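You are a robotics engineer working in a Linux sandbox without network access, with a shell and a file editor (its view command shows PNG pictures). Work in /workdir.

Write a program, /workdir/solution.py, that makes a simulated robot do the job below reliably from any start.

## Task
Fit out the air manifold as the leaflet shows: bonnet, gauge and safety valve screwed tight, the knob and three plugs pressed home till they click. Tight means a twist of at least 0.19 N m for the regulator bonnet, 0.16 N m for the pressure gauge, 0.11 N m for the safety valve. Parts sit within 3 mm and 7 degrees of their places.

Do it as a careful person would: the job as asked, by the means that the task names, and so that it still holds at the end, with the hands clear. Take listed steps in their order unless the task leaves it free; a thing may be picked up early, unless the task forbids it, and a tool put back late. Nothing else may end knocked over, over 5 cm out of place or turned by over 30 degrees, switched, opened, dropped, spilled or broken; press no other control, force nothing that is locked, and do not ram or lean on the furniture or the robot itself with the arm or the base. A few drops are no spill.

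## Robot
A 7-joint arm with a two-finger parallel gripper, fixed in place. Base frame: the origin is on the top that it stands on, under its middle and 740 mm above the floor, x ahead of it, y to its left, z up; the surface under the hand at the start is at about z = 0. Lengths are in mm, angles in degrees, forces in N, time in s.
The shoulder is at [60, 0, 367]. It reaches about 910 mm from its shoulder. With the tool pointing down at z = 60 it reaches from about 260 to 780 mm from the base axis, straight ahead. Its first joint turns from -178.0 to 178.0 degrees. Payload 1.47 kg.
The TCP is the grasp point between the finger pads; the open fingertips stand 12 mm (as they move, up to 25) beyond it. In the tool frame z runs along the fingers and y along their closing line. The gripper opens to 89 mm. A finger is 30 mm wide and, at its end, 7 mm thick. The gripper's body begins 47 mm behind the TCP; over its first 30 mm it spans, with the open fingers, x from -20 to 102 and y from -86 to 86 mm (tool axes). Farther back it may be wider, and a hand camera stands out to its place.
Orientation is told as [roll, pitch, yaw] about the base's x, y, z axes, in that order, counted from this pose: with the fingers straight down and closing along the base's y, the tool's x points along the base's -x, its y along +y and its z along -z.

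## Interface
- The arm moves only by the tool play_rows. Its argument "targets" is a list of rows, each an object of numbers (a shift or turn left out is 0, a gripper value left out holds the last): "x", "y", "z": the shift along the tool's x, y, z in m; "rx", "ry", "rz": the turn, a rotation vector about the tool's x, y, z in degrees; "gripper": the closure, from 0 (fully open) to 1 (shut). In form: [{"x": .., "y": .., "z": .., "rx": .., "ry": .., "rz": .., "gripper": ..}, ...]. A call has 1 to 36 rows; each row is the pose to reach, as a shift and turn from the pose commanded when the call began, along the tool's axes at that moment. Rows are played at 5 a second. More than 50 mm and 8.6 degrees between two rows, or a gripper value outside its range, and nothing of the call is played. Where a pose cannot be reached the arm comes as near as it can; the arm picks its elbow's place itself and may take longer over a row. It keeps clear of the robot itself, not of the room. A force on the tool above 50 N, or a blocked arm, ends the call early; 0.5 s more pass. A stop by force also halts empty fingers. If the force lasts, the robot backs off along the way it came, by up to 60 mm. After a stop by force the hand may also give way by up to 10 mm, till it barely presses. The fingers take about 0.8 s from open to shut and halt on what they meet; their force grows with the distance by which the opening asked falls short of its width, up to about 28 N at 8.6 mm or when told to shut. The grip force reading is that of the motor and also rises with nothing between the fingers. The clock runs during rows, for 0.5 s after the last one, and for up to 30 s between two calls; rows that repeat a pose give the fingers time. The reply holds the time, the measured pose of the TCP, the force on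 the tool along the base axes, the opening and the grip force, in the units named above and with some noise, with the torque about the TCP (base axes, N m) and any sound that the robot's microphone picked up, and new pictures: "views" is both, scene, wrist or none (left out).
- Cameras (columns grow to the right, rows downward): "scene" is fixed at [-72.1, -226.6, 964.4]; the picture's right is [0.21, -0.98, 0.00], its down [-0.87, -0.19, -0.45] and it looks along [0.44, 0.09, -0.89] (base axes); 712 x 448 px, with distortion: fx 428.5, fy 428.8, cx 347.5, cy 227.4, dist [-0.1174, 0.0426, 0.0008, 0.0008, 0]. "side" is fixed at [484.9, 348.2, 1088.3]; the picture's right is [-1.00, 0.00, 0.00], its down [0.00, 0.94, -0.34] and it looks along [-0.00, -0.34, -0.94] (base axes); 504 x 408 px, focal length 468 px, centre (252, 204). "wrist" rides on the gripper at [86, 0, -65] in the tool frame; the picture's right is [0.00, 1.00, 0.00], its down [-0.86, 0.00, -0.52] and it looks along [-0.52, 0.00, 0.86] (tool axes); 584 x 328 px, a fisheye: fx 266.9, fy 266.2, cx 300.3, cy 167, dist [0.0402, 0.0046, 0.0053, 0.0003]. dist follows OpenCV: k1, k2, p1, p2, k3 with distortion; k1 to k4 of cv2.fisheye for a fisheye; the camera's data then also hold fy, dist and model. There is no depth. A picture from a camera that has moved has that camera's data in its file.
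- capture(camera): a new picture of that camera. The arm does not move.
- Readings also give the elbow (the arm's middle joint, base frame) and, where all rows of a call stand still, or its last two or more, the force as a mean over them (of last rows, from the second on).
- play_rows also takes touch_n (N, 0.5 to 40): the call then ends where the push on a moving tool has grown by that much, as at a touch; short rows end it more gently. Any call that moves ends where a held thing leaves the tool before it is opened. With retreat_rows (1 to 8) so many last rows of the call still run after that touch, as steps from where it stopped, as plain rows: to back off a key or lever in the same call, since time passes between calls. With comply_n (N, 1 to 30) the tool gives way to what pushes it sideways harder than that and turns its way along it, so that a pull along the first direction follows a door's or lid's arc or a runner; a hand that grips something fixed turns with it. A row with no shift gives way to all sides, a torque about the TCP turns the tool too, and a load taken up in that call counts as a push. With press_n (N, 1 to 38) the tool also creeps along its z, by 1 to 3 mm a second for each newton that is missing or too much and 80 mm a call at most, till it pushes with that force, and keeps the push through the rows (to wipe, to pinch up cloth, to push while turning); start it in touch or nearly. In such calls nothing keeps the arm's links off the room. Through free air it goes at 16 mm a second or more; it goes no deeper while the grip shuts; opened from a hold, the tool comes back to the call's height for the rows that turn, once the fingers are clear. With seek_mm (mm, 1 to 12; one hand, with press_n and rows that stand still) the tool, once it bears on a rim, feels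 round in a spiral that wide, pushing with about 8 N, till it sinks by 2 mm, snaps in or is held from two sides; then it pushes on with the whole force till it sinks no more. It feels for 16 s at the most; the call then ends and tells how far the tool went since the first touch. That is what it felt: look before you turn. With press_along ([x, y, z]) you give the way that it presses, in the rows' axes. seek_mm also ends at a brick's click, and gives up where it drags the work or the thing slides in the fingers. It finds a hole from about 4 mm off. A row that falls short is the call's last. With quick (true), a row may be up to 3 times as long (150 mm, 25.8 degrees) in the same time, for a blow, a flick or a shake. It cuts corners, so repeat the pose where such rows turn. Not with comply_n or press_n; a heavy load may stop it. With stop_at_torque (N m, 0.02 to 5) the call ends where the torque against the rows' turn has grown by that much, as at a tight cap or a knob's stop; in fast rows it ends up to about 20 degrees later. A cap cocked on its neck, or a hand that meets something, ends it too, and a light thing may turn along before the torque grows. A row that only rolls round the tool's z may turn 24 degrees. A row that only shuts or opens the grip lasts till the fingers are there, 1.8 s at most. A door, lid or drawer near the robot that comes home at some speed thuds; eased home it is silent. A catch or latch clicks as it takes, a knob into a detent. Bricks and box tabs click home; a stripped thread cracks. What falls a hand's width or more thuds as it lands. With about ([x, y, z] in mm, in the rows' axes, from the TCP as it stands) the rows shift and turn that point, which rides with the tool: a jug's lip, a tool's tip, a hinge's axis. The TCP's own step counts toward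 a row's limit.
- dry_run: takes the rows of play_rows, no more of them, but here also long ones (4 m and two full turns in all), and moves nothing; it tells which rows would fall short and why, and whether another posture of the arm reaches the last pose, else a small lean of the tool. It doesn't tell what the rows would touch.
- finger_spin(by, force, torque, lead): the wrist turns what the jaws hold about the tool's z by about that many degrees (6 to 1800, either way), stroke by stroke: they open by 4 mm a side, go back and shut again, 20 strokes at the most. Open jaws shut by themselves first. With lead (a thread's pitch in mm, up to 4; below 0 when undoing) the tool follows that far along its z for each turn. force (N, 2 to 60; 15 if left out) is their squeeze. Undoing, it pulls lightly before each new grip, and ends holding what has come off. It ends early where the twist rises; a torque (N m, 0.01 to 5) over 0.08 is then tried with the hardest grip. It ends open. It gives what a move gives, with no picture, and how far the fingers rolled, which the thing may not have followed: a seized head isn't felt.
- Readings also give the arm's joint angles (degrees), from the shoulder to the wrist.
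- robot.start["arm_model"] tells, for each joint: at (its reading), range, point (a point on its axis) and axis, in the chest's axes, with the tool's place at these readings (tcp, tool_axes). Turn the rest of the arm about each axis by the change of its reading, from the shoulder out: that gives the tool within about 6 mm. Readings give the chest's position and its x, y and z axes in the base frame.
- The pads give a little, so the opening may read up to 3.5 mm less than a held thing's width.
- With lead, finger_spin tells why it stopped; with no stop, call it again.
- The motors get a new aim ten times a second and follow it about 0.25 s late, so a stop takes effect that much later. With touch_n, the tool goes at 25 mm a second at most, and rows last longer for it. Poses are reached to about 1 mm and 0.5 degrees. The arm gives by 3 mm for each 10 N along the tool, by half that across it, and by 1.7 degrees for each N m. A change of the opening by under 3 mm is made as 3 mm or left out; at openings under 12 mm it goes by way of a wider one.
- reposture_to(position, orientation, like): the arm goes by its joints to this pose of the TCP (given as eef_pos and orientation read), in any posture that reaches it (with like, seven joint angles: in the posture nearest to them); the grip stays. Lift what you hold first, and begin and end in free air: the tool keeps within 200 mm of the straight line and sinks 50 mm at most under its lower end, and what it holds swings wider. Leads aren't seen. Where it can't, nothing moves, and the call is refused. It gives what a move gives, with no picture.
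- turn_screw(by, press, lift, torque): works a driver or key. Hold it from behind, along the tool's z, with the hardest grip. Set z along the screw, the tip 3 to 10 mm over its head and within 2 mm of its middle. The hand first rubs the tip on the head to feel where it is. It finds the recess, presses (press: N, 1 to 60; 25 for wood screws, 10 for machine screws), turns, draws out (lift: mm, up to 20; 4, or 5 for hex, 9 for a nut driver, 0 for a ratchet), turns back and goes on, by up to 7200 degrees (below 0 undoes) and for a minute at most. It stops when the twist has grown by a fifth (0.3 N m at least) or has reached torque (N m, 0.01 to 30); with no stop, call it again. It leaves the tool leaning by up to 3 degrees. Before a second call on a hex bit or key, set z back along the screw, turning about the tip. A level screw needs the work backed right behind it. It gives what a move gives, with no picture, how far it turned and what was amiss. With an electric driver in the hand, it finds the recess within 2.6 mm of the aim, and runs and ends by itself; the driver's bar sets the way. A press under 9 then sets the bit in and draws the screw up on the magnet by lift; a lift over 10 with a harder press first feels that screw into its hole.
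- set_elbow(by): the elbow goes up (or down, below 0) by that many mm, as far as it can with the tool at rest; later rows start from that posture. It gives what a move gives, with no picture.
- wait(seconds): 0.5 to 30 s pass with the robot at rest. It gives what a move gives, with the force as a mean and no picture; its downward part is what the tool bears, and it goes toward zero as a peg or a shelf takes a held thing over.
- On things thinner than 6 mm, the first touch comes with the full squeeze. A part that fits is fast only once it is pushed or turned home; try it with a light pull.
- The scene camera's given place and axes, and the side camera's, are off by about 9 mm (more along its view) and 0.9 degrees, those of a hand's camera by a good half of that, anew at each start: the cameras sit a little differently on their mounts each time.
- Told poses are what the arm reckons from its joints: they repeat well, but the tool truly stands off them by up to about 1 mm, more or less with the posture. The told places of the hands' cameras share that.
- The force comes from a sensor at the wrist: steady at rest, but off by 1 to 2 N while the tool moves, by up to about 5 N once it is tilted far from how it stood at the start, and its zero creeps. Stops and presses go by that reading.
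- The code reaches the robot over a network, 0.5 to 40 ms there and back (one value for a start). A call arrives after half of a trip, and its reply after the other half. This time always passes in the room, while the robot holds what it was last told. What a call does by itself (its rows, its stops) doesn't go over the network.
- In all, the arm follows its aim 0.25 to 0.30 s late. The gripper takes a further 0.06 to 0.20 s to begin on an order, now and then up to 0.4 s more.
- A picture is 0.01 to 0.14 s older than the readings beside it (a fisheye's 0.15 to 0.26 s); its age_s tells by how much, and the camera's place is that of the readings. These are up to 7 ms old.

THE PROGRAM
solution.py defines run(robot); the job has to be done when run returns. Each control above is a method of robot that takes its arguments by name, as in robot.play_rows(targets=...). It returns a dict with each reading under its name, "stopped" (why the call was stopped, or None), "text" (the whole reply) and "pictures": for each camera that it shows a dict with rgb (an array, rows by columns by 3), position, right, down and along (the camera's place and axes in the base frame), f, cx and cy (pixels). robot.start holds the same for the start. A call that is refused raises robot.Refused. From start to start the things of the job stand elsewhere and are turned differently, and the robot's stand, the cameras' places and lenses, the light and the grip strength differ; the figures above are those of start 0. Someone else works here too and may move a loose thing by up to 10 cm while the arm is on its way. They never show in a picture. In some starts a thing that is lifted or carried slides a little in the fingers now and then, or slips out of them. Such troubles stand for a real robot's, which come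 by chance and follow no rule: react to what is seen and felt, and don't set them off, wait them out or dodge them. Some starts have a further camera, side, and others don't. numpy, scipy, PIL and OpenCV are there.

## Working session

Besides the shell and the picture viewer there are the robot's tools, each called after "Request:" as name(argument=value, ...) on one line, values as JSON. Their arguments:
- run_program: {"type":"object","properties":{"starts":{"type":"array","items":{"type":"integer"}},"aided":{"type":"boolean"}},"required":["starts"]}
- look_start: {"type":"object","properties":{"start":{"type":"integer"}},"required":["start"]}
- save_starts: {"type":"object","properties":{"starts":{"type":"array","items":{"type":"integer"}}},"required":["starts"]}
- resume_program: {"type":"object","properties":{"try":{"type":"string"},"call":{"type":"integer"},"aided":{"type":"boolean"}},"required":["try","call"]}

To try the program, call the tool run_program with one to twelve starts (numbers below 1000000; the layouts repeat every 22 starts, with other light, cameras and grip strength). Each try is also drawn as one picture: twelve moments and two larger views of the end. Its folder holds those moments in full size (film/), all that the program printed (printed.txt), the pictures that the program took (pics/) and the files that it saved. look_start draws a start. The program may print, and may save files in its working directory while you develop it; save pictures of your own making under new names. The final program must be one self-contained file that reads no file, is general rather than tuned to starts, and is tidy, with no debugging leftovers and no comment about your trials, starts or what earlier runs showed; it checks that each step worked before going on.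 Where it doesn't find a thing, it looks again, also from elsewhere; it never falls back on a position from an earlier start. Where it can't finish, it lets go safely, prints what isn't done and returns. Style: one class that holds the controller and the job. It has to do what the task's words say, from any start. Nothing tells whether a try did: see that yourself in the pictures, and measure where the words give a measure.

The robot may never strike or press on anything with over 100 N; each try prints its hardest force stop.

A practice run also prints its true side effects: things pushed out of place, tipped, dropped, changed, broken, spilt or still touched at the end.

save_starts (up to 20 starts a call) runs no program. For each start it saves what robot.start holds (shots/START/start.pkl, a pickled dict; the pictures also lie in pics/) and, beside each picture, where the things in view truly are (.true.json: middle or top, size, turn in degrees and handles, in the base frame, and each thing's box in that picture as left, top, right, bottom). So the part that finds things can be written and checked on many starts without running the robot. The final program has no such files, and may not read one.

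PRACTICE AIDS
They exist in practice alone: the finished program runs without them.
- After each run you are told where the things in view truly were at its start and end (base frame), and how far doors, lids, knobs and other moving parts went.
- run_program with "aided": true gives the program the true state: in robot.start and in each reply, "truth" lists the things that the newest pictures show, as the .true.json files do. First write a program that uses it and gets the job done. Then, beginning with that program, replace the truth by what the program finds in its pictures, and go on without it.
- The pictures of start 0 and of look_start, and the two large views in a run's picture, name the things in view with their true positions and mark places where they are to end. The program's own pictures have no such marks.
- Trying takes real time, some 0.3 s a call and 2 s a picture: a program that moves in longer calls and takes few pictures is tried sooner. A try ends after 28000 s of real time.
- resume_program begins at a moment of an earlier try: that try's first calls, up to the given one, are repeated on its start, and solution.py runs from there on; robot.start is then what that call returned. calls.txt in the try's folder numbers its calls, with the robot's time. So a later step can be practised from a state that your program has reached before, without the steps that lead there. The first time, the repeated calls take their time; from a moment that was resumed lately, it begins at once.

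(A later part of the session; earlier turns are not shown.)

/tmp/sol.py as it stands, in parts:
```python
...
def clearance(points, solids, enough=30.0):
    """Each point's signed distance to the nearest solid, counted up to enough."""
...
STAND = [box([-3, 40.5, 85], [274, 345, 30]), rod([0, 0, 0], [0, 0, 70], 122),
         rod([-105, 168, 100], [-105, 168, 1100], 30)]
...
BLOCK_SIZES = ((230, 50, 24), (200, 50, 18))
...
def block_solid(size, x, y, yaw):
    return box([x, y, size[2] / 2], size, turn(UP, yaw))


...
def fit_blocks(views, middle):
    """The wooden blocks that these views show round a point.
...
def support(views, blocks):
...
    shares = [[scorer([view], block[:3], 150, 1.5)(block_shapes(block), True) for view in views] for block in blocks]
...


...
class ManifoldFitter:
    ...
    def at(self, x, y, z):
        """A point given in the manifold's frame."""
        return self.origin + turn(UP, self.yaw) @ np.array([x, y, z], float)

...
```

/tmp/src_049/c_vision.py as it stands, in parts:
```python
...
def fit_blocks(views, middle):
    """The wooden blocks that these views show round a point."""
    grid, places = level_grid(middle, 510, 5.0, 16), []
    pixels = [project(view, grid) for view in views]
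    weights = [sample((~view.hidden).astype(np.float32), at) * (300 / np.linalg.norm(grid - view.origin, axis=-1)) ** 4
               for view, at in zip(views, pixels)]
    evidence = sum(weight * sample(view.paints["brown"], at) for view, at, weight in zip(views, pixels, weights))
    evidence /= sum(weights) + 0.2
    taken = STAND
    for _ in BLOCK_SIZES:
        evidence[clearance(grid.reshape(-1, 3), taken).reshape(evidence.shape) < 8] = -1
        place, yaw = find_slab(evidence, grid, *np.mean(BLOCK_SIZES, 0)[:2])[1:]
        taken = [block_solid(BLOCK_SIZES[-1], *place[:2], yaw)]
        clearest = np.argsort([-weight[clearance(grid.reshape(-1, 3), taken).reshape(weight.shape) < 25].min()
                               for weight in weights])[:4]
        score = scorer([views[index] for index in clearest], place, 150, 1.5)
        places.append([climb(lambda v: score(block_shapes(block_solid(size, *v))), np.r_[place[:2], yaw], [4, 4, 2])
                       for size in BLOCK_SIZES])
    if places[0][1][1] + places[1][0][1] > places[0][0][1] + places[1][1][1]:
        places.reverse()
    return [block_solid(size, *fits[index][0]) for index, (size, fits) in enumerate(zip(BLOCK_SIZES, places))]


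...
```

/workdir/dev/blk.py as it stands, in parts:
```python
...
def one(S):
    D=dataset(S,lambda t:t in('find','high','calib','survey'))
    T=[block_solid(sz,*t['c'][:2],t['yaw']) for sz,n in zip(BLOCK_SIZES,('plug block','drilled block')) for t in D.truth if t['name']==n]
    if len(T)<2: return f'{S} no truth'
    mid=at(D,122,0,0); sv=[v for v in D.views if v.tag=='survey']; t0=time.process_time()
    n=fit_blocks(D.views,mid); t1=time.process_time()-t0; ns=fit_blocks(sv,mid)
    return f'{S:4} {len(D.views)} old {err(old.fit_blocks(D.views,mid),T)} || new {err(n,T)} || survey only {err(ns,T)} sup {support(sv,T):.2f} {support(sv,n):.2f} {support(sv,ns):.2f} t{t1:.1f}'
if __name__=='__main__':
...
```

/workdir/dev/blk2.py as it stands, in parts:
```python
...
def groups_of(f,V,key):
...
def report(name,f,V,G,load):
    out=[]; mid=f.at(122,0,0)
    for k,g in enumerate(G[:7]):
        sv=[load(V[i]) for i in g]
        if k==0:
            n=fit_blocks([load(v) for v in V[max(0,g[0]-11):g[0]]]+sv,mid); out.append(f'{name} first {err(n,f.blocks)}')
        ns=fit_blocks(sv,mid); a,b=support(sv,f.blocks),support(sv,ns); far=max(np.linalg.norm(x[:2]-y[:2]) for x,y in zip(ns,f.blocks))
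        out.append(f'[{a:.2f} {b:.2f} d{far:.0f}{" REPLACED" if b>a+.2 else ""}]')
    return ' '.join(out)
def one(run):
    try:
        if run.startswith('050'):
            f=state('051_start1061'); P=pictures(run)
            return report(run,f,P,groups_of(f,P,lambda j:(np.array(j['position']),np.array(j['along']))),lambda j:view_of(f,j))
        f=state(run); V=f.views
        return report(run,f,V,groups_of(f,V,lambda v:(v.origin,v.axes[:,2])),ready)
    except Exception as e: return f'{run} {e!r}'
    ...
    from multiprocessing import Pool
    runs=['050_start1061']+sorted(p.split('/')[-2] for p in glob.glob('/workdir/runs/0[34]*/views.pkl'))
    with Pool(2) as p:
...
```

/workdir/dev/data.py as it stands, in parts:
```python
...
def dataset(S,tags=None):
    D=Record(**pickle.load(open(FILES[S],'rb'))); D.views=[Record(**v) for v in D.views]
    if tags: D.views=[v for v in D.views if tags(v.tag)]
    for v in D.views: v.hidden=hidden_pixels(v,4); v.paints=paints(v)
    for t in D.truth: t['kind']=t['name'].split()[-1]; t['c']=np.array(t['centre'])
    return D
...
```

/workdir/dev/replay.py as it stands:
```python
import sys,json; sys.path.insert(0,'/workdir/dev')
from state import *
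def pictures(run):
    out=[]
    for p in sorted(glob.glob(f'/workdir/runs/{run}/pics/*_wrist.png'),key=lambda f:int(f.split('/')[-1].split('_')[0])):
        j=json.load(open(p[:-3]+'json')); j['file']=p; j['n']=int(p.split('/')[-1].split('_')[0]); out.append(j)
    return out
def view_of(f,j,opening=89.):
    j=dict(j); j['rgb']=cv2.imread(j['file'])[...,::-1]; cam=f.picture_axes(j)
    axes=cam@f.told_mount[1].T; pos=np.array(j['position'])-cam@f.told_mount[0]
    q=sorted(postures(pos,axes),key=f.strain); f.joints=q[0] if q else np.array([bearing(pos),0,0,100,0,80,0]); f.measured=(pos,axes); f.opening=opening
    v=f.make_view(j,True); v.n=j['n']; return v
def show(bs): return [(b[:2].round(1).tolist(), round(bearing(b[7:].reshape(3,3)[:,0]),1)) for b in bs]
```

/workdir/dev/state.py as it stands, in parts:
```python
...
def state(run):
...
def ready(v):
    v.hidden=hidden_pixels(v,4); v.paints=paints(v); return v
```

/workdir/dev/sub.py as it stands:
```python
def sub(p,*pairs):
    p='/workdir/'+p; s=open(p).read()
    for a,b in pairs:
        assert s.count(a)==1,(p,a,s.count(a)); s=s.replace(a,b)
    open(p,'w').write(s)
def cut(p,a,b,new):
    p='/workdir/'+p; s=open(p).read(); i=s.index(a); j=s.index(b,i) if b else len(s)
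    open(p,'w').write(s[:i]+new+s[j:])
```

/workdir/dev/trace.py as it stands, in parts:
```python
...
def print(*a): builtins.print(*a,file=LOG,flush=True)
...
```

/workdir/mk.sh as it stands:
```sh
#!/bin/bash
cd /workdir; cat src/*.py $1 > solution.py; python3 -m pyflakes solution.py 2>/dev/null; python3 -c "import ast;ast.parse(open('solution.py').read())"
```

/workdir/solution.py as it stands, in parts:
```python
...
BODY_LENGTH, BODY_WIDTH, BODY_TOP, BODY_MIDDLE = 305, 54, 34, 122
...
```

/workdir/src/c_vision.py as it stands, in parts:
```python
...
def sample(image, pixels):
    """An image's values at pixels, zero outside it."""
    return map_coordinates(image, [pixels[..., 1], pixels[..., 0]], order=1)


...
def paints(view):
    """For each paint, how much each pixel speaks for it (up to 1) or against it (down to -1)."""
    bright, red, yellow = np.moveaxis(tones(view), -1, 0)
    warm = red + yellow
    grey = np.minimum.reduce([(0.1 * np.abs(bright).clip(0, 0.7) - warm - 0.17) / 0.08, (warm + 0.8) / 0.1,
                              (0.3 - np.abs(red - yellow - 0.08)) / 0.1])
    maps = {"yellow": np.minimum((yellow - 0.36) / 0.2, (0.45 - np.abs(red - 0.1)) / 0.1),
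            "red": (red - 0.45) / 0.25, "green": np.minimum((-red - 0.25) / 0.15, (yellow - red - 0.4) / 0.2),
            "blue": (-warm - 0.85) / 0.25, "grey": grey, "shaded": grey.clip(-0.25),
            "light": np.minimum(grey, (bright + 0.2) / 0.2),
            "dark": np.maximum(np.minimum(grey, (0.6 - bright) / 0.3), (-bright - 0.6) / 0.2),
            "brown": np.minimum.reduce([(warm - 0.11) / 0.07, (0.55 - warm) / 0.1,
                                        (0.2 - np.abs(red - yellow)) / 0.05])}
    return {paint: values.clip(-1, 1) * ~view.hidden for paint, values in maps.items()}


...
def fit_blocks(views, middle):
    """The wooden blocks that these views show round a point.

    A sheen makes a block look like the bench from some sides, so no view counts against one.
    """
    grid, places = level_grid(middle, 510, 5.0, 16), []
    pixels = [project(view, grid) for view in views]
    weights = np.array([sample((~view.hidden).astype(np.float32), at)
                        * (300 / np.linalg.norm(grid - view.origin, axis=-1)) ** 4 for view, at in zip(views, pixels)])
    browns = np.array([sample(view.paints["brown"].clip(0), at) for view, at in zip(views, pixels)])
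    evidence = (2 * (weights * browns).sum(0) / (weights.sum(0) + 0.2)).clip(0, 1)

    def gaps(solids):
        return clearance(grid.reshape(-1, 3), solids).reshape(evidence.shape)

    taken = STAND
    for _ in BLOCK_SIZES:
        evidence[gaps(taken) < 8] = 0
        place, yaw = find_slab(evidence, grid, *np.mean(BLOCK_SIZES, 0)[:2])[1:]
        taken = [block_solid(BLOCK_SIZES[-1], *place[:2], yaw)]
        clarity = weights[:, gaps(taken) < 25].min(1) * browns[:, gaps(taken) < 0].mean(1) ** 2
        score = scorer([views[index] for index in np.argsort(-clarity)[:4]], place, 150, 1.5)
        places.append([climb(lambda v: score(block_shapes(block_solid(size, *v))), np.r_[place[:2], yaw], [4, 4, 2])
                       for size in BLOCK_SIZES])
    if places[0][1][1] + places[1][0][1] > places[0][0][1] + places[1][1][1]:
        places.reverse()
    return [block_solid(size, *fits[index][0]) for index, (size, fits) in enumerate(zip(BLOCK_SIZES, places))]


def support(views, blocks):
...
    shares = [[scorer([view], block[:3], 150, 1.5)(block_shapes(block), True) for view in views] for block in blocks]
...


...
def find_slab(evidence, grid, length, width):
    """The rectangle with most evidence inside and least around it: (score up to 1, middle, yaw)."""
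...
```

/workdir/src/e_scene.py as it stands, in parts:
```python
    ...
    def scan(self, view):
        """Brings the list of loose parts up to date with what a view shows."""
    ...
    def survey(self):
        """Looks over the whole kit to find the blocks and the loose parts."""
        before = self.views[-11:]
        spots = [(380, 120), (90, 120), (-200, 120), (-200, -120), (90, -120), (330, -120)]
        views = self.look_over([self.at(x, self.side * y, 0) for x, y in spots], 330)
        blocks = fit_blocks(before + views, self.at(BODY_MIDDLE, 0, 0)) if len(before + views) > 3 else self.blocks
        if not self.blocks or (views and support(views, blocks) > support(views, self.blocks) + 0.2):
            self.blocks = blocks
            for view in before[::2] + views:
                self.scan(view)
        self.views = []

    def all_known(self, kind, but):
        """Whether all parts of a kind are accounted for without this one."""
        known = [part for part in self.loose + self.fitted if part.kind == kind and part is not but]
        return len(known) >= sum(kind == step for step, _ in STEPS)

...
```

View /tmp/m.png

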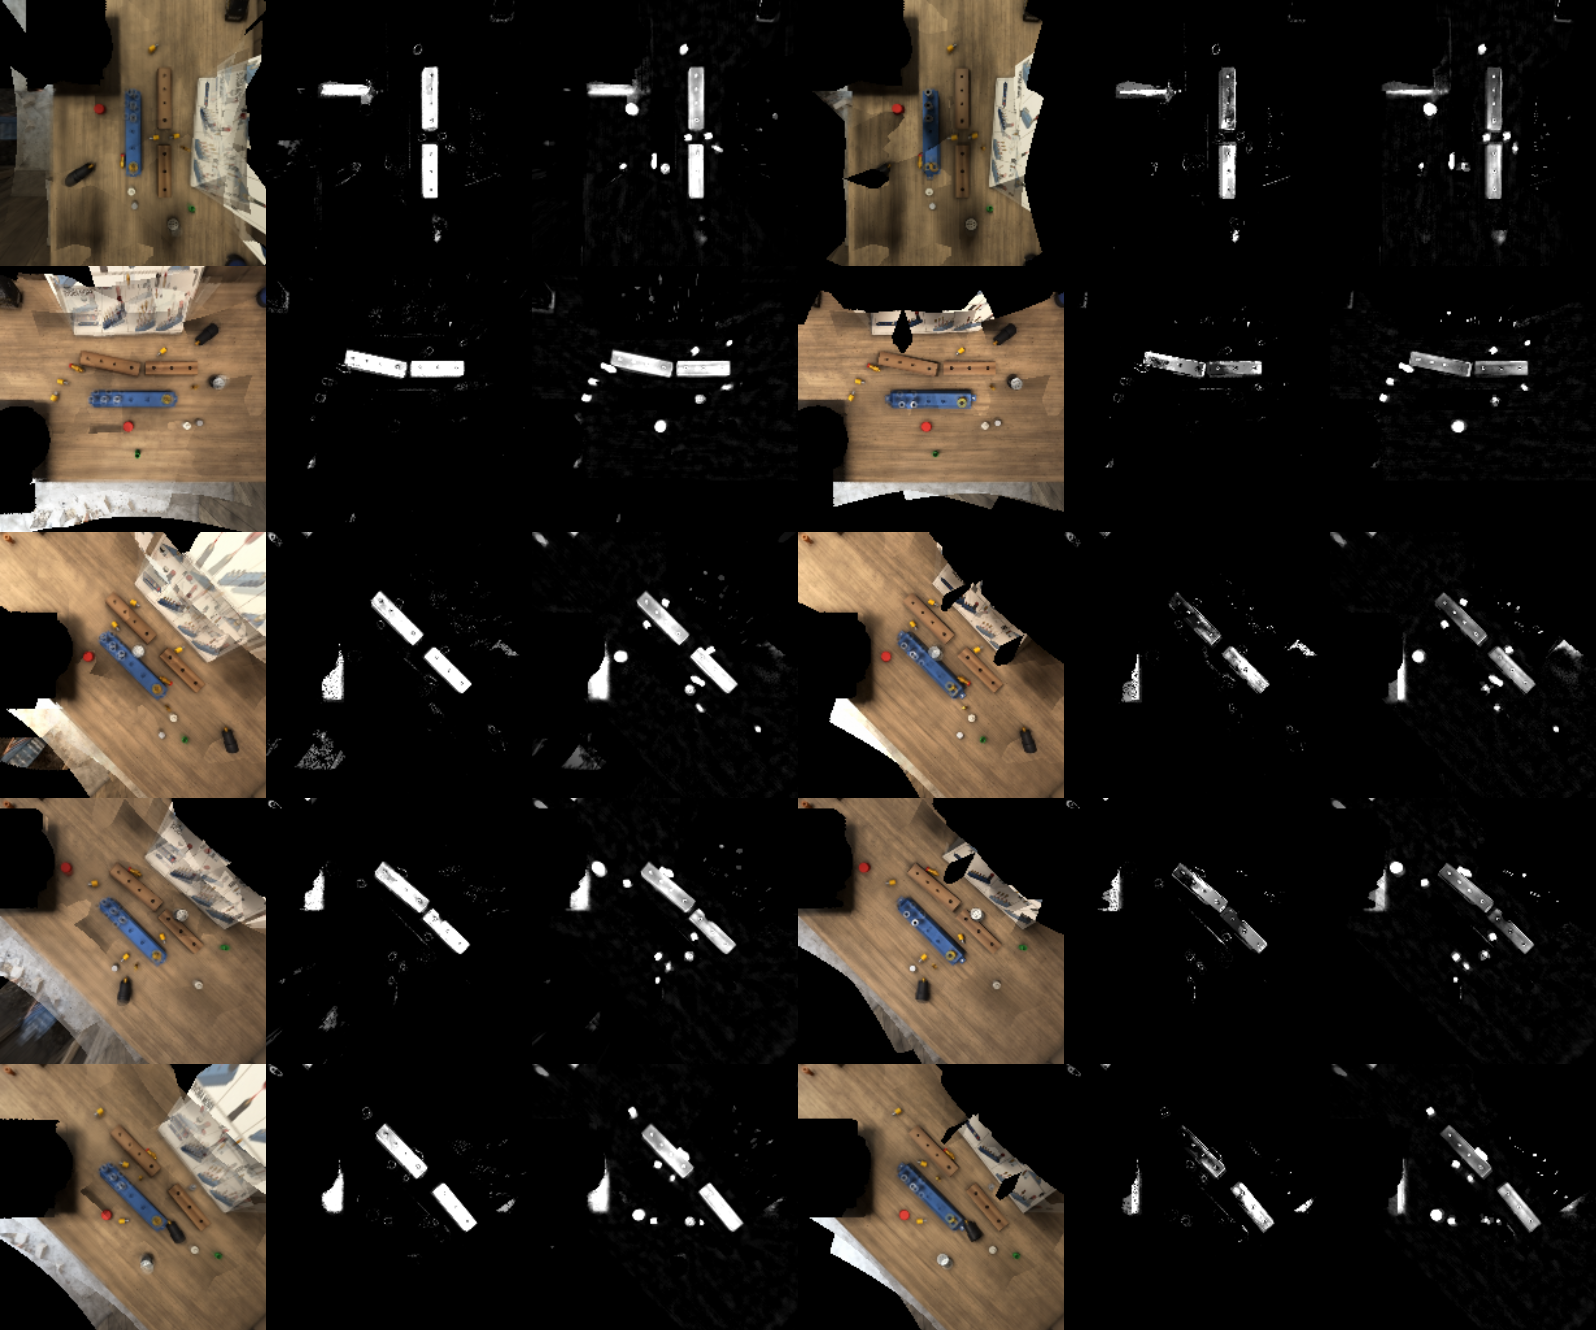

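```bash
cd /workdir; python3 - <<'E'
import sys; sys.path.insert(0,'dev')
from sub import *
sub('src/c_vision.py',
('''    """The wooden blocks that these views show round a point.

    A sheen makes a block look like the bench from some sides, so no view counts against one.
    """
''','''    """The wooden blocks that these views show round a point, each fitted to the views with the least sheen on it."""
'''),
('''sample(view.paints["brown"].clip(0), at)''','''sample((view.paints["brown"] + 1) / 2, at)'''),
('''    evidence = (2 * (weights * browns).sum(0) / (weights.sum(0) + 0.2)).clip(0, 1)

    def gaps(solids):
        return clearance(grid.reshape(-1, 3), solids).reshape(evidence.shape)

    taken = STAND
    for _ in BLOCK_SIZES:
        evidence[gaps(taken) < 8] = 0
        place, yaw = find_slab(evidence, grid, *np.mean(BLOCK_SIZES, 0)[:2])[1:]
        taken = [block_solid(BLOCK_SIZES[-1], *place[:2], yaw)]
        clarity = weights[:, gaps(taken) < 25].min(1) * browns[:, gaps(taken) < 0].mean(1) ** 2
''','''    evidence = (weights * browns).sum(0) / (weights.sum(0) + 0.2)
    # The bench looks brown too in the shade of the robot's stand.
    evidence.flat[clearance(grid.reshape(-1, 3), STAND, 100) < 70] = 0
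    for _ in BLOCK_SIZES:
        place, yaw = find_slab(evidence, grid, *np.mean(BLOCK_SIZES, 0)[:2])[1:]
        gaps = clearance(grid.reshape(-1, 3), [block_solid(BLOCK_SIZES[-1], *place[:2], yaw)]).reshape(evidence.shape)
        evidence[gaps < 8] = 0
        clarity = weights[:, gaps < 25].min(1) * browns[:, gaps < 0].mean(1) ** 2
'''))
E
sed -i "s/for k,g in enumerate(G\[:7\])/for k,g in enumerate(G[:4])/; s#glob.glob('/workdir/runs/0\[34\]\*/views.pkl'))#glob.glob('/workdir/runs/0[34]*/views.pkl') if p.split('/')[-2][:3] in ('033','034','042','047','048'))#" dev/blk2.py
python3 dev/blk2.py; python3 dev/blk.py | sed 's/old.*|| new/new/'
```

```text
050_start1061 first  -1.3   0.2   0.3 | -0.7   1.5  -0.1 [0.90 0.91 d1] [1.01 1.01 d1] [1.01 1.03 d2] [1.00 1.02 d2]
033_start57 first   1.6   1.0  -1.1 |  0.7   0.2  -1.1 [0.86 0.86 d0] [1.14 1.15 d2] [1.14 1.15 d2] [1.16 1.16 d3]
033_start65 first   0.6  -1.4   0.6 |  0.8  -0.9  -0.1 [1.22 1.22 d1] [1.32 1.32 d0] [1.33 1.33 d0] [1.50 1.50 d0]
033_start66 first   0.2   0.8  -0.8 |  0.1   0.6   0.4 [0.79 0.85 d2] [0.76 0.82 d2] [0.78 0.83 d2] [1.14 1.14 d0]
033_start67 first   0.9   0.4  -0.8 | -0.2  -0.9  -0.1 [0.94 0.93 d1] [1.14 1.14 d1] [1.14 1.14 d0] [1.26 1.26 d1]
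033_start68 first   1.3  -0.0   0.3 |  0.6  -0.1   0.0 [0.99 0.99 d1] [1.00 1.00 d0]
033_start69 first   9.7   0.7   0.6 |  0.2  -0.0  -0.2 [1.07 1.04 d8] [1.15 1.15 d8] [1.00 1.01 d15] [1.18 1.18 d5]
033_start70 first   0.2   1.3  -0.3 |  1.1   1.0   0.5 [0.83 0.83 d2] [0.84 0.85 d1] [1.17 1.17 d1] [1.15 1.15 d1]
033_start71 first  -1.3  -0.3  -0.7 | -0.2  -1.5   0.4 [0.70 0.71 d2] [1.00 1.01 d1] [0.72 0.73 d2] [1.40 1.40 d0]
033_start72 first   1.8   1.3  -0.6 |  1.6  -0.1  -0.6 [1.12 1.13 d2] [1.10 1.11 d2] [1.07 1.07 d0]
033_start73 first  -2.7  -0.4  -0.3 | -1.1  -0.6   0.1 [1.07 1.07 d0] [1.02 1.03 d1] [1.07 1.09 d3] [1.02 1.02 d1]
033_start74 first  -0.1  -0.4  -0.2 |  0.6   1.0   0.5 [0.94 0.96 d2] [1.13 1.13 d2] [1.22 1.22 d0]
033_start75 first  -3.4   1.5  -0.3 | -2.7   0.6   0.8 [1.07 1.08 d3] [1.12 1.11 d1] [1.09 1.09 d1] [1.09 1.09 d0]
034_start76 first   0.0   0.0   0.0 |  0.0  -0.2   0.0 [0.70 0.71 d1] [1.07 1.09 d1] [1.10 1.10 d1]
034_start77 first -333.0 -13.9  11.7 | -3.0   0.8   0.7 [0.96 0.90 d348] [1.00 0.77 d225] [1.00 1.03 d10] [1.01 0.77 d226]
034_start78 first   0.2   0.7   0.0 | -0.4  -0.3  -0.2 [1.32 1.22 d227]
034_start80 first   0.4   0.8   0.0 | -0.7   0.7  -0.4 [1.13 1.14 d2] [1.10 1.12 d1] [1.34 1.34 d1] [1.10 1.11 d1]
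034_start81 first   0.0   0.0   0.0 | -0.4   0.7  -0.1 [0.56 0.55 d1]
034_start82 first   0.0   0.0   0.0 | -0.4   2.1  -0.9 [0.73 0.73 d3] [0.93 0.94 d3]
034_start83 first   0.3  -0.1  -0.1 | -0.6   0.6   0.1 [1.44 1.44 d2] [1.19 1.20 d3] [0.77 0.79 d2] [1.17 1.19 d2]
034_start84 first   0.0   0.0   0.0 | -1.1   2.2  -0.8 [0.72 0.71 d3] [1.03 1.06 d2] [1.05 1.07 d2] [0.98 0.96 d3]
034_start85 first  -0.4   0.3  -0.5 |  0.2   0.5  -0.2 [1.05 1.03 d2] [1.71 1.71 d1]
034_start86 first  -0.3  -0.1  -0.1 |  0.1   0.8  -0.3 [1.07 1.06 d1] [1.07 1.07 d1]
034_start91 first   8.7   0.8   1.1 |  0.1   0.9   0.4 [1.07 1.07 d3] [1.28 1.27 d7] [1.15 1.07 d304] [1.44 1.44 d0]
034_start93 first   0.0   0.1  -0.1 | -0.1  -0.4   0.3 [0.89 0.89 d1] [1.09 1.09 d1] [1.20 1.19 d10] [1.01 1.01 d1]
042_start1002 first   0.5  -0.1  -0.0 | -0.1   0.4   0.3 [0.63 0.63 d1]
042_start1006 first  -0.7   0.4  -0.4 | -0.1   0.1   0.2 [0.78 0.76 d1]
042_start1007 first   0.0   0.0   0.0 |  0.7   0.5  -0.0 [1.29 1.28 d1]
042_start1009 first   0.0   0.0   0.0 | -0.0  -0.0  -0.1 [1.03 1.04 d2]
042_start1011 first  -0.2   0.1  -0.0 | -0.8   0.2   0.1 [0.91 0.91 d1] [1.36 1.36 d1] [1.36 1.40 d1]
047_start1032 first   0.4   1.5  -0.3 |  0.6   0.9  -0.5 [0.98 0.99 d1] [0.96 0.96 d1]
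048_start1026 first   0.5   0.8   0.4 | -0.6   0.1   0.1 [0.89 0.89 d2]
048_start1028 first   0.1   0.3  -0.4 | -0.1   0.2  -0.1 [0.81 0.81 d2]
048_start1029 first   0.0   0.0   0.0 |  0.3  -0.3  -0.2 [1.24 1.24 d1]
048_start1033 first  -0.2  -0.3  -0.3 |  0.2   0.5  -0.4 [1.08 1.07 d1]
048_start1035 first   0.0   0.0   0.0 |  0.1  -0.3   0.1 [0.89 0.88 d2]
048_start1036 first  -0.0   0.0  -0.2 |  0.6   0.4  -0.2 [1.11 1.12 d1]
048_start1037 first   1.1   0.9   0.5 | -0.2   0.3  -0.3 [0.92 0.94 d1]
048_start1038 first   0.6   0.6   0.1 | -0.1  -0.1   0.0 [0.97 0.96 d1]
048_start1039 first  -0.2   0.1  -0.3 | -0.0   0.3   0.2 [1.04 1.04 d1]
048_start1040 first  -0.3  -0.1   0.1 |  0.0   0.3  -0.2 [1.11 1.11 d0]
048_start1041 first   0.0   0.0   0.0 |  0.0   0.0   0.0 [1.07 1.09 d1]
048_start1042 first   0.6   0.1   0.1 |  0.5   0.1  -0.3 [0.99 1.00 d3]
   0 17 new  -0.0   0.4   0.1 | -0.9   0.7   0.1 || survey only   1.4   0.3   0.1 | -0.3   0.1   0.0 sup 1.24 1.22 1.24 t1.0
  23 17 new  -0.4   0.1  -0.0 | -1.2   0.2  -0.0 || survey only   0.1  -0.1   0.0 | -1.1  -0.1   0.1 sup 1.19 1.20 1.20 t1.1
  24 17 new   0.1   0.2  -0.4 | -1.1   1.2  -0.2 || survey only   1.3   0.3  -0.1 | -0.6   0.4  -0.2 sup 1.35 1.33 1.35 t1.1
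  25 16 new  -0.5   0.9  -0.0 | -1.3   0.6   0.3 || survey only   2.0   1.1   0.1 | -0.5   0.9   0.1 sup 1.13 1.15 1.15 t1.1
  26 17 new   0.0   1.5   0.3 | -0.8   0.1  -0.2 || survey only   0.2   1.7   0.6 | -0.2   0.1  -0.2 sup 1.30 1.32 1.32 t1.0
  27 16 new  -0.9   2.2  -0.2 | -1.4   2.4   0.7 || survey only  -0.2   0.7  -0.3 | -1.1   0.7   0.5 sup 1.56 1.53 1.59 t1.0
  28 17 new   0.8  -0.3   0.1 | -0.4  -1.5   0.0 || survey only   1.5  -0.7  -0.1 |  0.1  -1.9  -0.1 sup 1.12 1.16 1.18 t1.1
   7 17 new  -0.4   0.8  -0.2 | -1.0   1.8  -0.2 || survey only   0.9   1.5   0.2 |  0.8   2.5  -0.0 sup 0.98 1.01 1.01 t1.1
  30 17 new  -0.7   0.9  -0.1 | -1.5   1.0   0.0 || survey only  -0.4   0.7  -0.1 | -1.6   0.7   0.1 sup 1.64 1.67 1.67 t1.0
  31 17 new  -0.8   0.7   0.4 | -1.9   0.1  -0.2 || survey only  -0.2   0.8   0.7 | -1.5  -0.0   0.2 sup 1.53 1.55 1.55 t1.0
  32 17 new  -0.9   0.4  -0.1 | -0.9   1.1  -0.2 || survey only   2.1   0.9  -0.0 | -0.0   1.2   0.1 sup 1.18 1.19 1.18 t0.9
  33 17 new  -0.3   1.6  -0.4 | -0.8   0.8   0.0 || survey only   1.3   0.4  -0.3 |  0.7   0.5  -0.0 sup 1.72 1.71 1.72 t1.0
  12 17 new  -0.9   2.4   0.4 |  0.4   0.8   0.3 || survey only -212.3 -15.6   5.4 |229.0   5.5  -3.4 sup 1.28 1.28 1.24 t1.0
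  35 17 new   0.2   1.2   0.0 | -1.3   1.0  -0.2 || survey only 343.1  -2.1   1.1 | -2.1   1.9  -0.3 sup 0.92 0.95 0.69 t0.9
  36 17 new  -0.1   0.2  -0.2 | -0.3   0.6  -0.1 || survey only   1.1   0.2  -0.1 | -0.2   0.2  -0.1 sup 1.75 1.75 1.75 t1.1
  37 16 new   1.0   0.5  -0.0 | -0.4   0.1  -0.0 || survey only   1.3  -0.0   0.0 |  0.2  -0.1   0.1 sup 1.18 1.17 1.18 t1.0
  38 17 new   0.2   1.8  -0.1 | -1.5   1.7   0.2 || survey only  -0.2   1.0   0.0 | -1.1   1.1  -0.0 sup 1.58 1.58 1.60 t1.1
  39 16 new   0.4   1.5   0.0 | -0.9   1.2  -0.1 || survey only   0.9   1.4   0.2 |  0.1   1.8   0.1 sup 1.09 1.12 1.11 t1.0
  40 17 new   0.5   1.0  -0.2 | -0.7  -0.2   0.4 || survey only   1.0  -0.5  -0.0 | -0.2  -0.8   0.0 sup 1.55 1.53 1.57 t1.0
  41 17 new   0.5   0.6   0.4 | -0.4   0.5   0.1 || survey only   0.7   0.6   0.6 | -0.1   0.4   0.1 sup 1.34 1.34 1.34 t1.1
  42 17 new   0.8   2.2   0.4 | -1.1   2.5   0.1 || survey only   1.9   0.9  -0.2 |  0.5   1.0  -0.0 sup 1.44 1.43 1.45 t1.0
  43 16 new  -0.5   2.0  -0.0 | -1.1   1.5   0.2 || survey only   1.1   1.0   0.0 | -0.7   0.9   0.0 sup 1.41 1.38 1.41 t1.1
```

```bash
cd /workdir; grep -n '"brown"' src/*.py; python3 - <<'E'
import sys; sys.path.insert(0,'dev')
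from sub import *
sub('src/c_vision.py',
('''            "brown": np.minimum.reduce([(warm - 0.11) / 0.07, (0.55 - warm) / 0.1,
                                        (0.2 - np.abs(red - yellow)) / 0.05])}
''','''            # A sheen makes the blocks nearly the bench's colour, so nothing counts against them.
            "brown": np.minimum.reduce([(warm - 0.04) / 0.14, (0.65 - warm) / 0.2,
                                        (0.25 - np.abs(red - yellow)) / 0.1]).clip(0)}
'''),
('''sample((view.paints["brown"] + 1) / 2, at)''','''sample(view.paints["brown"], at)'''),
('[:, -2:].clip(0).mean(1)','[:, -2:].mean(1)'))
E
sed -i 's/old {err(old.fit_blocks(D.views,mid),T)} || //' dev/blk.py
python3 dev/blk2.py; python3 dev/blk.py
```

```text
src/b_kit.py:114:    return [(piece, "brown") for piece in outlines(block)]
src/c_vision.py:95:            "brown": np.minimum.reduce([(warm - 0.11) / 0.07, (0.55 - warm) / 0.1,
src/c_vision.py:238:    browns = np.array([sample((view.paints["brown"] + 1) / 2, at) for view, at in zip(views, pixels)])
050_start1061 first  -0.5   0.8  -0.5 | -0.9   1.6  -0.1 [1.23 1.24 d1] [1.24 1.21 d23] [1.25 1.22 d24] [1.24 1.24 d5]
033_start57 first   2.4   1.2  -1.0 |  0.3   0.3  -1.0 [1.37 1.37 d1] [1.31 1.30 d8] [1.32 1.31 d7] [1.33 1.33 d5]
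033_start65 first   1.2  -1.5   0.5 | -0.1  -0.4  -0.3 [1.58 1.58 d2] [1.64 1.64 d1] [1.64 1.64 d2] [1.73 1.73 d1]
033_start66 first   0.6   1.0  -1.2 | -0.7   0.7   0.3 [1.31 1.34 d3] [1.32 1.36 d3] [1.31 1.34 d4] [1.32 1.32 d5]
033_start67 first   1.3   0.5  -0.8 | -0.6  -0.7  -0.1 [1.42 1.41 d2] [1.42 1.41 d1] [1.42 1.42 d1] [1.54 1.49 d30]
033_start68 first   1.7   0.3   0.2 |  0.4  -0.2  -0.1 [1.39 1.39 d2] [1.36 1.36 d2]
033_start69 first   9.7   0.7   0.4 | -0.3  -0.1  -0.1 [1.38 1.41 d10] [1.35 1.35 d10] [1.20 1.20 d11] [1.37 1.37 d11]
033_start70 first   0.5   1.7  -0.5 |  0.5   1.2   0.4 [1.30 1.30 d0] [1.31 1.32 d1] [1.43 1.42 d1] [1.41 1.41 d1]
033_start71 first   0.4  -0.0  -0.9 | -0.7  -1.3   0.5 [1.14 1.14 d1] [1.41 1.41 d2] [1.19 1.20 d2] [1.62 1.62 d3]
033_start72 first   1.5   1.1  -0.5 |  1.3  -0.1  -0.6 [1.34 1.34 d6] [1.31 1.28 d20] [1.41 1.41 d1]
033_start73 first  -1.8  -0.6  -0.0 | -1.9   0.3   0.5 [1.32 1.32 d2] [1.31 1.31 d4] [1.39 1.40 d3] [1.31 1.26 d19]
033_start74 first  -0.1  -0.4  -0.1 |  0.5   0.9   0.5 [1.36 1.35 d16] [1.40 1.40 d20] [1.50 1.49 d3]
033_start75 first  -2.5   1.5  -0.7 | -3.4   0.6   0.5 [1.52 1.53 d4] [1.56 1.56 d3] [1.54 1.54 d3] [1.54 1.55 d3]
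034_start76 first   0.1   0.2   0.1 | -0.3   0.0   0.2 [1.10 1.10 d1] [1.28 1.28 d4] [1.40 1.40 d2]
034_start77 first -332.0 -13.8  11.4 | -3.1   1.0   0.8 [1.35 1.31 d249] [1.35 1.42 d153] [1.35 1.45 d154] [1.34 1.43 d163]
034_start78 first  -0.1   0.7   0.0 | -0.6  -0.3   0.1 [1.62 1.61 d224]
034_start80 first   0.5   0.7   0.1 | -0.9   0.6  -0.2 [1.56 1.57 d2] [1.55 1.55 d2] [1.60 1.52 d282] [1.52 1.51 d15]
034_start81 first   0.4   0.1  -0.0 | -1.3   0.5   0.1 [1.05 1.02 d24]
034_start82 first   0.2   0.3  -0.1 | -0.2   2.1  -0.8 [1.29 1.30 d3] [1.34 1.35 d3]
034_start83 first   0.7   0.1   0.0 | -0.4   1.1   0.4 [1.64 1.63 d3] [1.39 1.38 d3] [1.22 1.18 d21] [1.39 1.37 d3]
034_start84 first   0.4   0.0  -0.3 | -1.2   2.1  -0.7 [1.23 1.25 d3] [1.37 1.39 d2] [1.35 1.34 d18] [1.30 1.29 d17]
034_start85 first  -0.2   0.3  -0.6 | -0.3   0.7  -0.1 [1.28 1.26 d2] [1.83 1.82 d2]
034_start86 first   0.2   0.1  -0.3 | -0.2   0.9  -0.3 [1.45 1.45 d3] [1.43 1.43 d2]
034_start91 first   8.7   1.7   1.3 | -0.3   1.0   0.5 [1.39 1.41 d14] [1.45 1.54 d102] [1.29 1.29 d137] [1.64 1.67 d11]
034_start93 first   0.5   0.1  -0.1 | -0.3  -0.3   0.5 [1.30 1.31 d1] [1.34 1.27 d40] [1.52 1.53 d2] [1.31 1.30 d7]
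042_start1002 first   0.9   0.3  -0.1 | -0.8   0.8   0.1 [1.25 1.20 d226]
042_start1006 first  -0.1   0.6  -0.2 | -0.6   0.3   0.3 [1.29 1.28 d2]
042_start1007 first   0.3  -0.0   0.3 |  0.2   0.5  -0.1 [1.54 1.53 d4]
042_start1009 first   0.7   0.2   0.3 | -0.4   0.5   0.2 [1.31 1.31 d17]
042_start1011 first   0.4   0.0  -0.1 | -0.9   0.3   0.1 [1.42 1.42 d1] [1.67 1.67 d2] [1.64 1.66 d2]
047_start1032 first   2.3   1.0  -1.2 | -0.1   1.1  -0.7 [1.41 1.41 d1] [1.39 1.38 d2]
048_start1026 first   0.7   0.8   0.4 | -1.1   0.3   0.2 [1.43 1.41 d14]
048_start1028 first   0.5   0.8  -0.1 | -0.4  -0.1   0.1 [1.35 1.35 d2]
048_start1029 first   0.9   0.0  -0.1 | -0.4  -0.7  -0.3 [1.43 1.36 d23]
048_start1033 first   0.8  -0.1  -0.5 | -0.3   0.5  -0.3 [1.53 1.53 d1]
048_start1035 first   0.2   0.4  -0.1 | -0.6   0.1   0.2 [1.25 1.25 d1]
048_start1036 first   0.2   0.1  -0.2 |  0.1   0.4  -0.1 [1.42 1.42 d2]
048_start1037 first   1.6   1.0   0.4 | -0.6   0.4   0.1 [1.35 1.35 d1]
048_start1038 first   0.5   0.5   0.0 |  0.1   0.2   0.1 [1.45 1.45 d1]
048_start1039 first   0.4   0.5  -0.1 | -0.8   0.5   0.1 [1.37 1.37 d1]
048_start1040 first   0.2   0.9   0.1 | -0.4   0.5   0.0 [1.32 1.32 d5]
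048_start1041 first  -0.3   1.4   0.3 | -0.2   0.6   0.2 [1.30 1.31 d3]
048_start1042 first   0.3   0.3  -0.0 | -0.1   0.2  -0.2 [1.37 1.37 d1]
   0 17 new  -0.8   0.2  -0.1 | -0.8   0.5   0.2 || survey only  -0.5  -0.2   0.0 | -0.5  -0.2  -0.0 sup 1.62 1.61 1.62 t1.0
  23 17 new  -0.9  -0.0  -0.1 | -0.9   0.1   0.0 || survey only  -0.9  -0.2  -0.1 | -1.1  -0.3  -0.1 sup 1.56 1.56 1.56 t1.0
  24 17 new  -0.9   0.2  -0.4 | -0.5   1.2  -0.2 || survey only  -0.9  -0.1  -0.1 | -0.6   0.1  -0.1 sup 1.67 1.67 1.67 t1.0
  25 16 new  -0.7   0.9   0.0 | -0.7   0.7   0.2 || survey only  -0.8   0.7  -0.0 | -1.0   0.6   0.0 sup 1.56 1.56 1.56 t1.0
  26 17 new  -0.2   1.2   0.3 | -0.5   0.0   0.2 || survey only  -0.6   1.6   0.6 | -0.2  -0.2  -0.2 sup 1.63 1.64 1.64 t1.0
  27 16 new  -0.8   2.7   0.1 | -1.4   2.3   1.0 || survey only  -2.5   0.3  -0.3 | -1.2   0.6   0.5 sup 1.78 1.76 1.79 t0.9
  28 17 new   0.1  -0.5  -0.0 | -0.0  -1.5   0.0 || survey only   0.1  -0.6   0.0 |  0.3  -2.2  -0.0 sup 1.44 1.47 1.47 t1.1
   7 17 new  -0.7   0.6  -0.4 | -0.5   1.4  -0.1 || survey only -26.0   1.0   0.2 |  1.1   1.5  -0.2 sup 1.22 1.23 1.20 t1.1
  30 17 new  -0.9   0.9  -0.2 | -1.3   1.2   0.1 || survey only  -1.0   0.5   0.0 | -1.4   0.5   0.0 sup 1.81 1.82 1.83 t0.9
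  31 17 new  -1.2   0.7   0.3 | -1.3   0.1   0.2 || survey only  -2.1   0.9   0.8 | -1.1  -0.3   0.1 sup 1.77 1.78 1.77 t0.9
  32 17 new  -0.4   0.7  -0.2 | -0.2   1.0  -0.0 || survey only   0.1   0.1  -0.2 | -0.6   0.4   0.0 sup 1.57 1.57 1.57 t0.9
  33 17 new -180.8  21.9 -12.2 |228.4  15.2  11.4 || survey only -201.6  25.4 -13.0 |222.4  12.8  11.7 sup 1.86 1.75 1.76 t0.9
  12 17 new  -1.1   2.3   0.5 |  0.6   0.7   0.5 || survey only -101.2  -5.9   5.0 |  1.3   1.0   0.3 sup 1.64 1.64 1.70 t1.0
  35 17 new  -0.3   1.1   0.1 | -0.6   0.9   0.1 || survey only  -2.8   1.6  -1.4 | -3.1   1.7  -0.2 sup 1.10 1.11 1.10 t0.9
  36 17 new   0.4   0.2  -0.3 |  0.1   0.8   0.1 || survey only   0.0   0.0  -0.2 |  0.1   0.0  -0.1 sup 1.87 1.87 1.87 t0.9
  37 16 new   0.4   0.4  -0.1 |  0.3   0.0  -0.0 || survey only   0.0  -0.1  -0.2 |  0.1  -0.4   0.0 sup 1.53 1.53 1.53 t0.9
  38 17 new  -1.0   1.7  -0.4 | -0.8   1.6  -0.5 || survey only  -2.0   0.6  -0.0 | -1.3   0.8  -0.1 sup 1.79 1.79 1.80 t1.0
  39 16 new  -0.3   1.2  -0.2 | -0.6   1.3   0.0 || survey only  -1.5   0.4  -0.1 | -0.3   0.6   0.1 sup 1.33 1.33 1.33 t0.9
  40 17 new   0.1   1.0  -0.3 | -0.3  -0.4  -0.2 || survey only   0.2  -0.6   0.1 | -0.2  -1.0  -0.1 sup 1.77 1.76 1.78 t0.9
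  41 17 new  -0.2   0.4   0.3 | -0.1   0.4   0.1 || survey only  -0.7   0.3   0.5 |  0.1   0.1   0.0 sup 1.53 1.53 1.53 t1.0
  42 17 new  -0.0   2.2   0.3 |  0.1   2.8  -0.1 || survey only   0.3  -0.1  -0.6 |  0.1   0.6  -0.0 sup 1.65 1.64 1.65 t1.0
  43 16 new  -0.8   2.2  -0.2 | -0.9   1.3   0.1 || survey only  -0.4   0.5  -0.2 | -0.8   0.5  -0.2 sup 1.70 1.68 1.70 t1.0
```

```bash
cd /workdir; python3 - <<'E'
import sys; sys.path.insert(0,'dev')
from sub import *
sub('src/c_vision.py',
('''            # A sheen makes the blocks nearly the bench's colour, so nothing counts against them.
            "brown": np.minimum.reduce([(warm - 0.04) / 0.14, (0.65 - warm) / 0.2,
                                        (0.25 - np.abs(red - yellow)) / 0.1]).clip(0)}
''','''            "brown": np.minimum.reduce([(warm - 0.11) / 0.07, (0.55 - warm) / 0.1,
                                        (0.2 - np.abs(red - yellow)) / 0.05])}
'''),
('''sample(view.paints["brown"], at)''','''sample((view.paints["brown"] + 1) / 2, at)'''),
('[:, -2:].mean(1)','[:, -2:].clip(0).mean(1)'))
E
cd dev; python3 - <<'E'
from blk2 import *
import sol
fs,cl=sol.find_slab,sol.climb
def a(*x):
    r=fs(*x); print('slab',r); return r
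def b(*x):
    r=cl(*x); print('   climb',r, 'start',round(x[0](x[1]))); return r
f=state('034_start77'); V=f.views; g=groups_of(f,V,lambda v:(v.origin,v.axes[:,2]))[0]
sv=[ready(V[i]) for i in g]; bf=[ready(v) for v in V[max(0,g[0]-11):g[0]]]
print(show(f.blocks)); sol.find_slab,sol.climb=a,b
print(show(fit_blocks(bf+sv,f.at(122,0,0)))); print('old',show(old.fit_blocks(bf+sv,f.at(122,0,0))))
for S in (35,12,33):
    D=dataset(S,lambda t:t=='survey'); print(S,[(t['centre'],t['yaw']) for t in D.truth if 'block' in t['name']]); fit_blocks(D.views,at(D,122,0,0))
E
```

```text
[([697.0, -281.7], np.float64(0.1)), ([603.9, -281.4], np.float64(-0.2))]
slab (0.2939419150352478, array([ 603.11, -279.63,    0.  ]), np.float64(0.0))
   climb (array([ 615.7 , -279.75,    0.35]), np.float64(5799.593918480717)) start 5447
   climb (array([ 600.97, -280.59,    0.49]), np.float64(7521.370853353588)) start 7356
slab (0.2653390169143677, array([ 353.11, -299.63,    0.  ]), np.float64(12.0))
   climb (array([ 363.99, -295.96,   11.76]), np.float64(4045.5699651421223)) start 3413
   climb (array([ 354.66, -298.82,   11.81]), np.float64(3500.8880891696)) start 3489
[([364.0, -296.0], np.float64(11.8)), ([601.0, -280.6], np.float64(0.5))]
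old [([364.0, -296.0], np.float64(11.8)), ([601.0, -280.6], np.float64(0.5))]
35 [([550.0, -330.0, 9.0], 180.0), ([270.0, -330.0, 12.0], 180.0), ([-330.0, -350.0, 12.0], -180.0)]
slab (0.218525692820549, array([ 547.82, -330.06,    0.  ]), np.float64(2.0))
   climb (array([ 542.19, -331.99,   -0.18]), np.float64(583.3458254074088)) start 197
   climb (array([ 552.08, -331.9 ,   -0.31]), np.float64(1555.1639858241113)) start 1130
slab (0.07787543535232544, array([ 317.82, -330.06,    0.  ]), np.float64(2.0))
   climb (array([ -73.14, -327.85,    1.09]), np.float64(0.0)) start -3474
   climb (array([ 246.8 , -333.94,   -0.79]), np.float64(-1134.2232599286608)) start -2818
12 [([444.0, 109.0, 12.0], -140.0), ([617.0, 279.0, 9.0], -136.0)]
slab (0.30720165371894836, array([617.34, 282.11,   0.  ]), np.float64(44.0))
   climb (array([596.59, 257.38,  45.43]), np.float64(5444.442008652022)) start 4175
   climb (array([617.41, 278.25,  44.35]), np.float64(5597.244621586388)) start 5136
slab (0.2620237469673157, array([467.34, 127.11,   0.  ]), np.float64(40.0))
   climb (array([468.34, 127.09,  40.88]), np.float64(1653.643838776172)) start 1605
   climb (array([456.1 , 115.96,  40.6 ]), np.float64(2124.1228570334097)) start 1638
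33 [([363.0, -295.0, 12.0], -168.0), ([600.0, -280.0, 9.0], 180.0), ([-280.0, -300.0, 12.0], -180.0)]
slab (0.35223257541656494, array([ 602.94, -280.11,    0.  ]), np.float64(0.0))
   climb (array([ 579.63, -280.22,    0.73]), np.float64(4816.378911618122)) start 4349
   climb (array([ 599.29, -280.47,   -0.01]), np.float64(5408.961628144617)) start 5276
slab (0.33039477467536926, array([ 357.94, -295.11,    0.  ]), np.float64(12.0))
   climb (array([ 361.79, -295.7 ,   11.72]), np.float64(3454.989942849954)) start 3243
   climb (array([ 361.81, -296.28,   11.7 ]), np.float64(3048.398861255244)) start 2809
```

```bash
cd /workdir; python3 - <<'E'
import sys; sys.path.insert(0,'dev')
from sub import *
cut('src/e_scene.py','        blocks = fit_blocks(before','    def all_known(','''        if len(before + views) > 3:
            blocks = fit_blocks(before + views, self.at(BODY_MIDDLE, 0, 0))
            if not self.blocks or support(views, blocks) > support(views, self.blocks) + 0.2:
                self.blocks = blocks
                for view in before[::2] + views:
                    self.scan(view)
        self.views = []

''')
E
./mk.sh; diff /tmp/sol_049.py solution.py; awk 'length>120' solution.py | wc -l; cp solution.py /tmp/sol_052.py
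```

```text
600c600
<     """The wooden blocks that these views show round a point."""
---
>     """The wooden blocks that these views show round a point, each fitted to the views with the least sheen on it."""
603,607c603,608
<     weights = [sample((~view.hidden).astype(np.float32), at) * (300 / np.linalg.norm(grid - view.origin, axis=-1)) ** 4
<                for view, at in zip(views, pixels)]
<     evidence = sum(weight * sample(view.paints["brown"], at) for view, at, weight in zip(views, pixels, weights))
<     evidence /= sum(weights) + 0.2
<     taken = STAND
---
>     weights = np.array([sample((~view.hidden).astype(np.float32), at)
>                         * (300 / np.linalg.norm(grid - view.origin, axis=-1)) ** 4 for view, at in zip(views, pixels)])
>     browns = np.array([sample((view.paints["brown"] + 1) / 2, at) for view, at in zip(views, pixels)])
>     evidence = (weights * browns).sum(0) / (weights.sum(0) + 0.2)
>     # The bench looks brown too in the shade of the robot's stand.
>     evidence.flat[clearance(grid.reshape(-1, 3), STAND, 100) < 70] = 0
609d609
<         evidence[clearance(grid.reshape(-1, 3), taken).reshape(evidence.shape) < 8] = -1
611,614c611,614
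<         taken = [block_solid(BLOCK_SIZES[-1], *place[:2], yaw)]
<         clearest = np.argsort([-weight[clearance(grid.reshape(-1, 3), taken).reshape(weight.shape) < 25].min()
<                                for weight in weights])[:4]
<         score = scorer([views[index] for index in clearest], place, 150, 1.5)
---
>         gaps = clearance(grid.reshape(-1, 3), [block_solid(BLOCK_SIZES[-1], *place[:2], yaw)]).reshape(evidence.shape)
>         evidence[gaps < 8] = 0
>         clarity = weights[:, gaps < 25].min(1) * browns[:, gaps < 0].mean(1) ** 2
>         score = scorer([views[index] for index in np.argsort(-clarity)[:4]], place, 150, 1.5)
622,623c622,625
< def has_moved(views, block):
<     return scorer(views, block[:3], 150, 1.5)(block_shapes(block)) < 0
---
> def support(views, blocks):
>     """How clearly blocks show, each in the two views that show it best: up to 1 for each."""
>     shares = [[scorer([view], block[:3], 150, 1.5)(block_shapes(block), True) for view in views] for block in blocks]
>     return np.sort(shares)[:, -2:].clip(0).mean(1).sum()
1230,1233c1232,1237
<         if not self.blocks or (len(views) > 3 and any(has_moved(views, block) for block in self.blocks)):
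<             self.blocks = fit_blocks(before + views, self.at(BODY_MIDDLE, 0, 0))
<             for view in before[::2] + views:
<                 self.scan(view)
---
>         if len(before + views) > 3:
>             blocks = fit_blocks(before + views, self.at(BODY_MIDDLE, 0, 0))
>             if not self.blocks or support(views, blocks) > support(views, self.blocks) + 0.2:
>                 self.blocks = blocks
>                 for view in before[::2] + views:
>                     self.scan(view)
0
```

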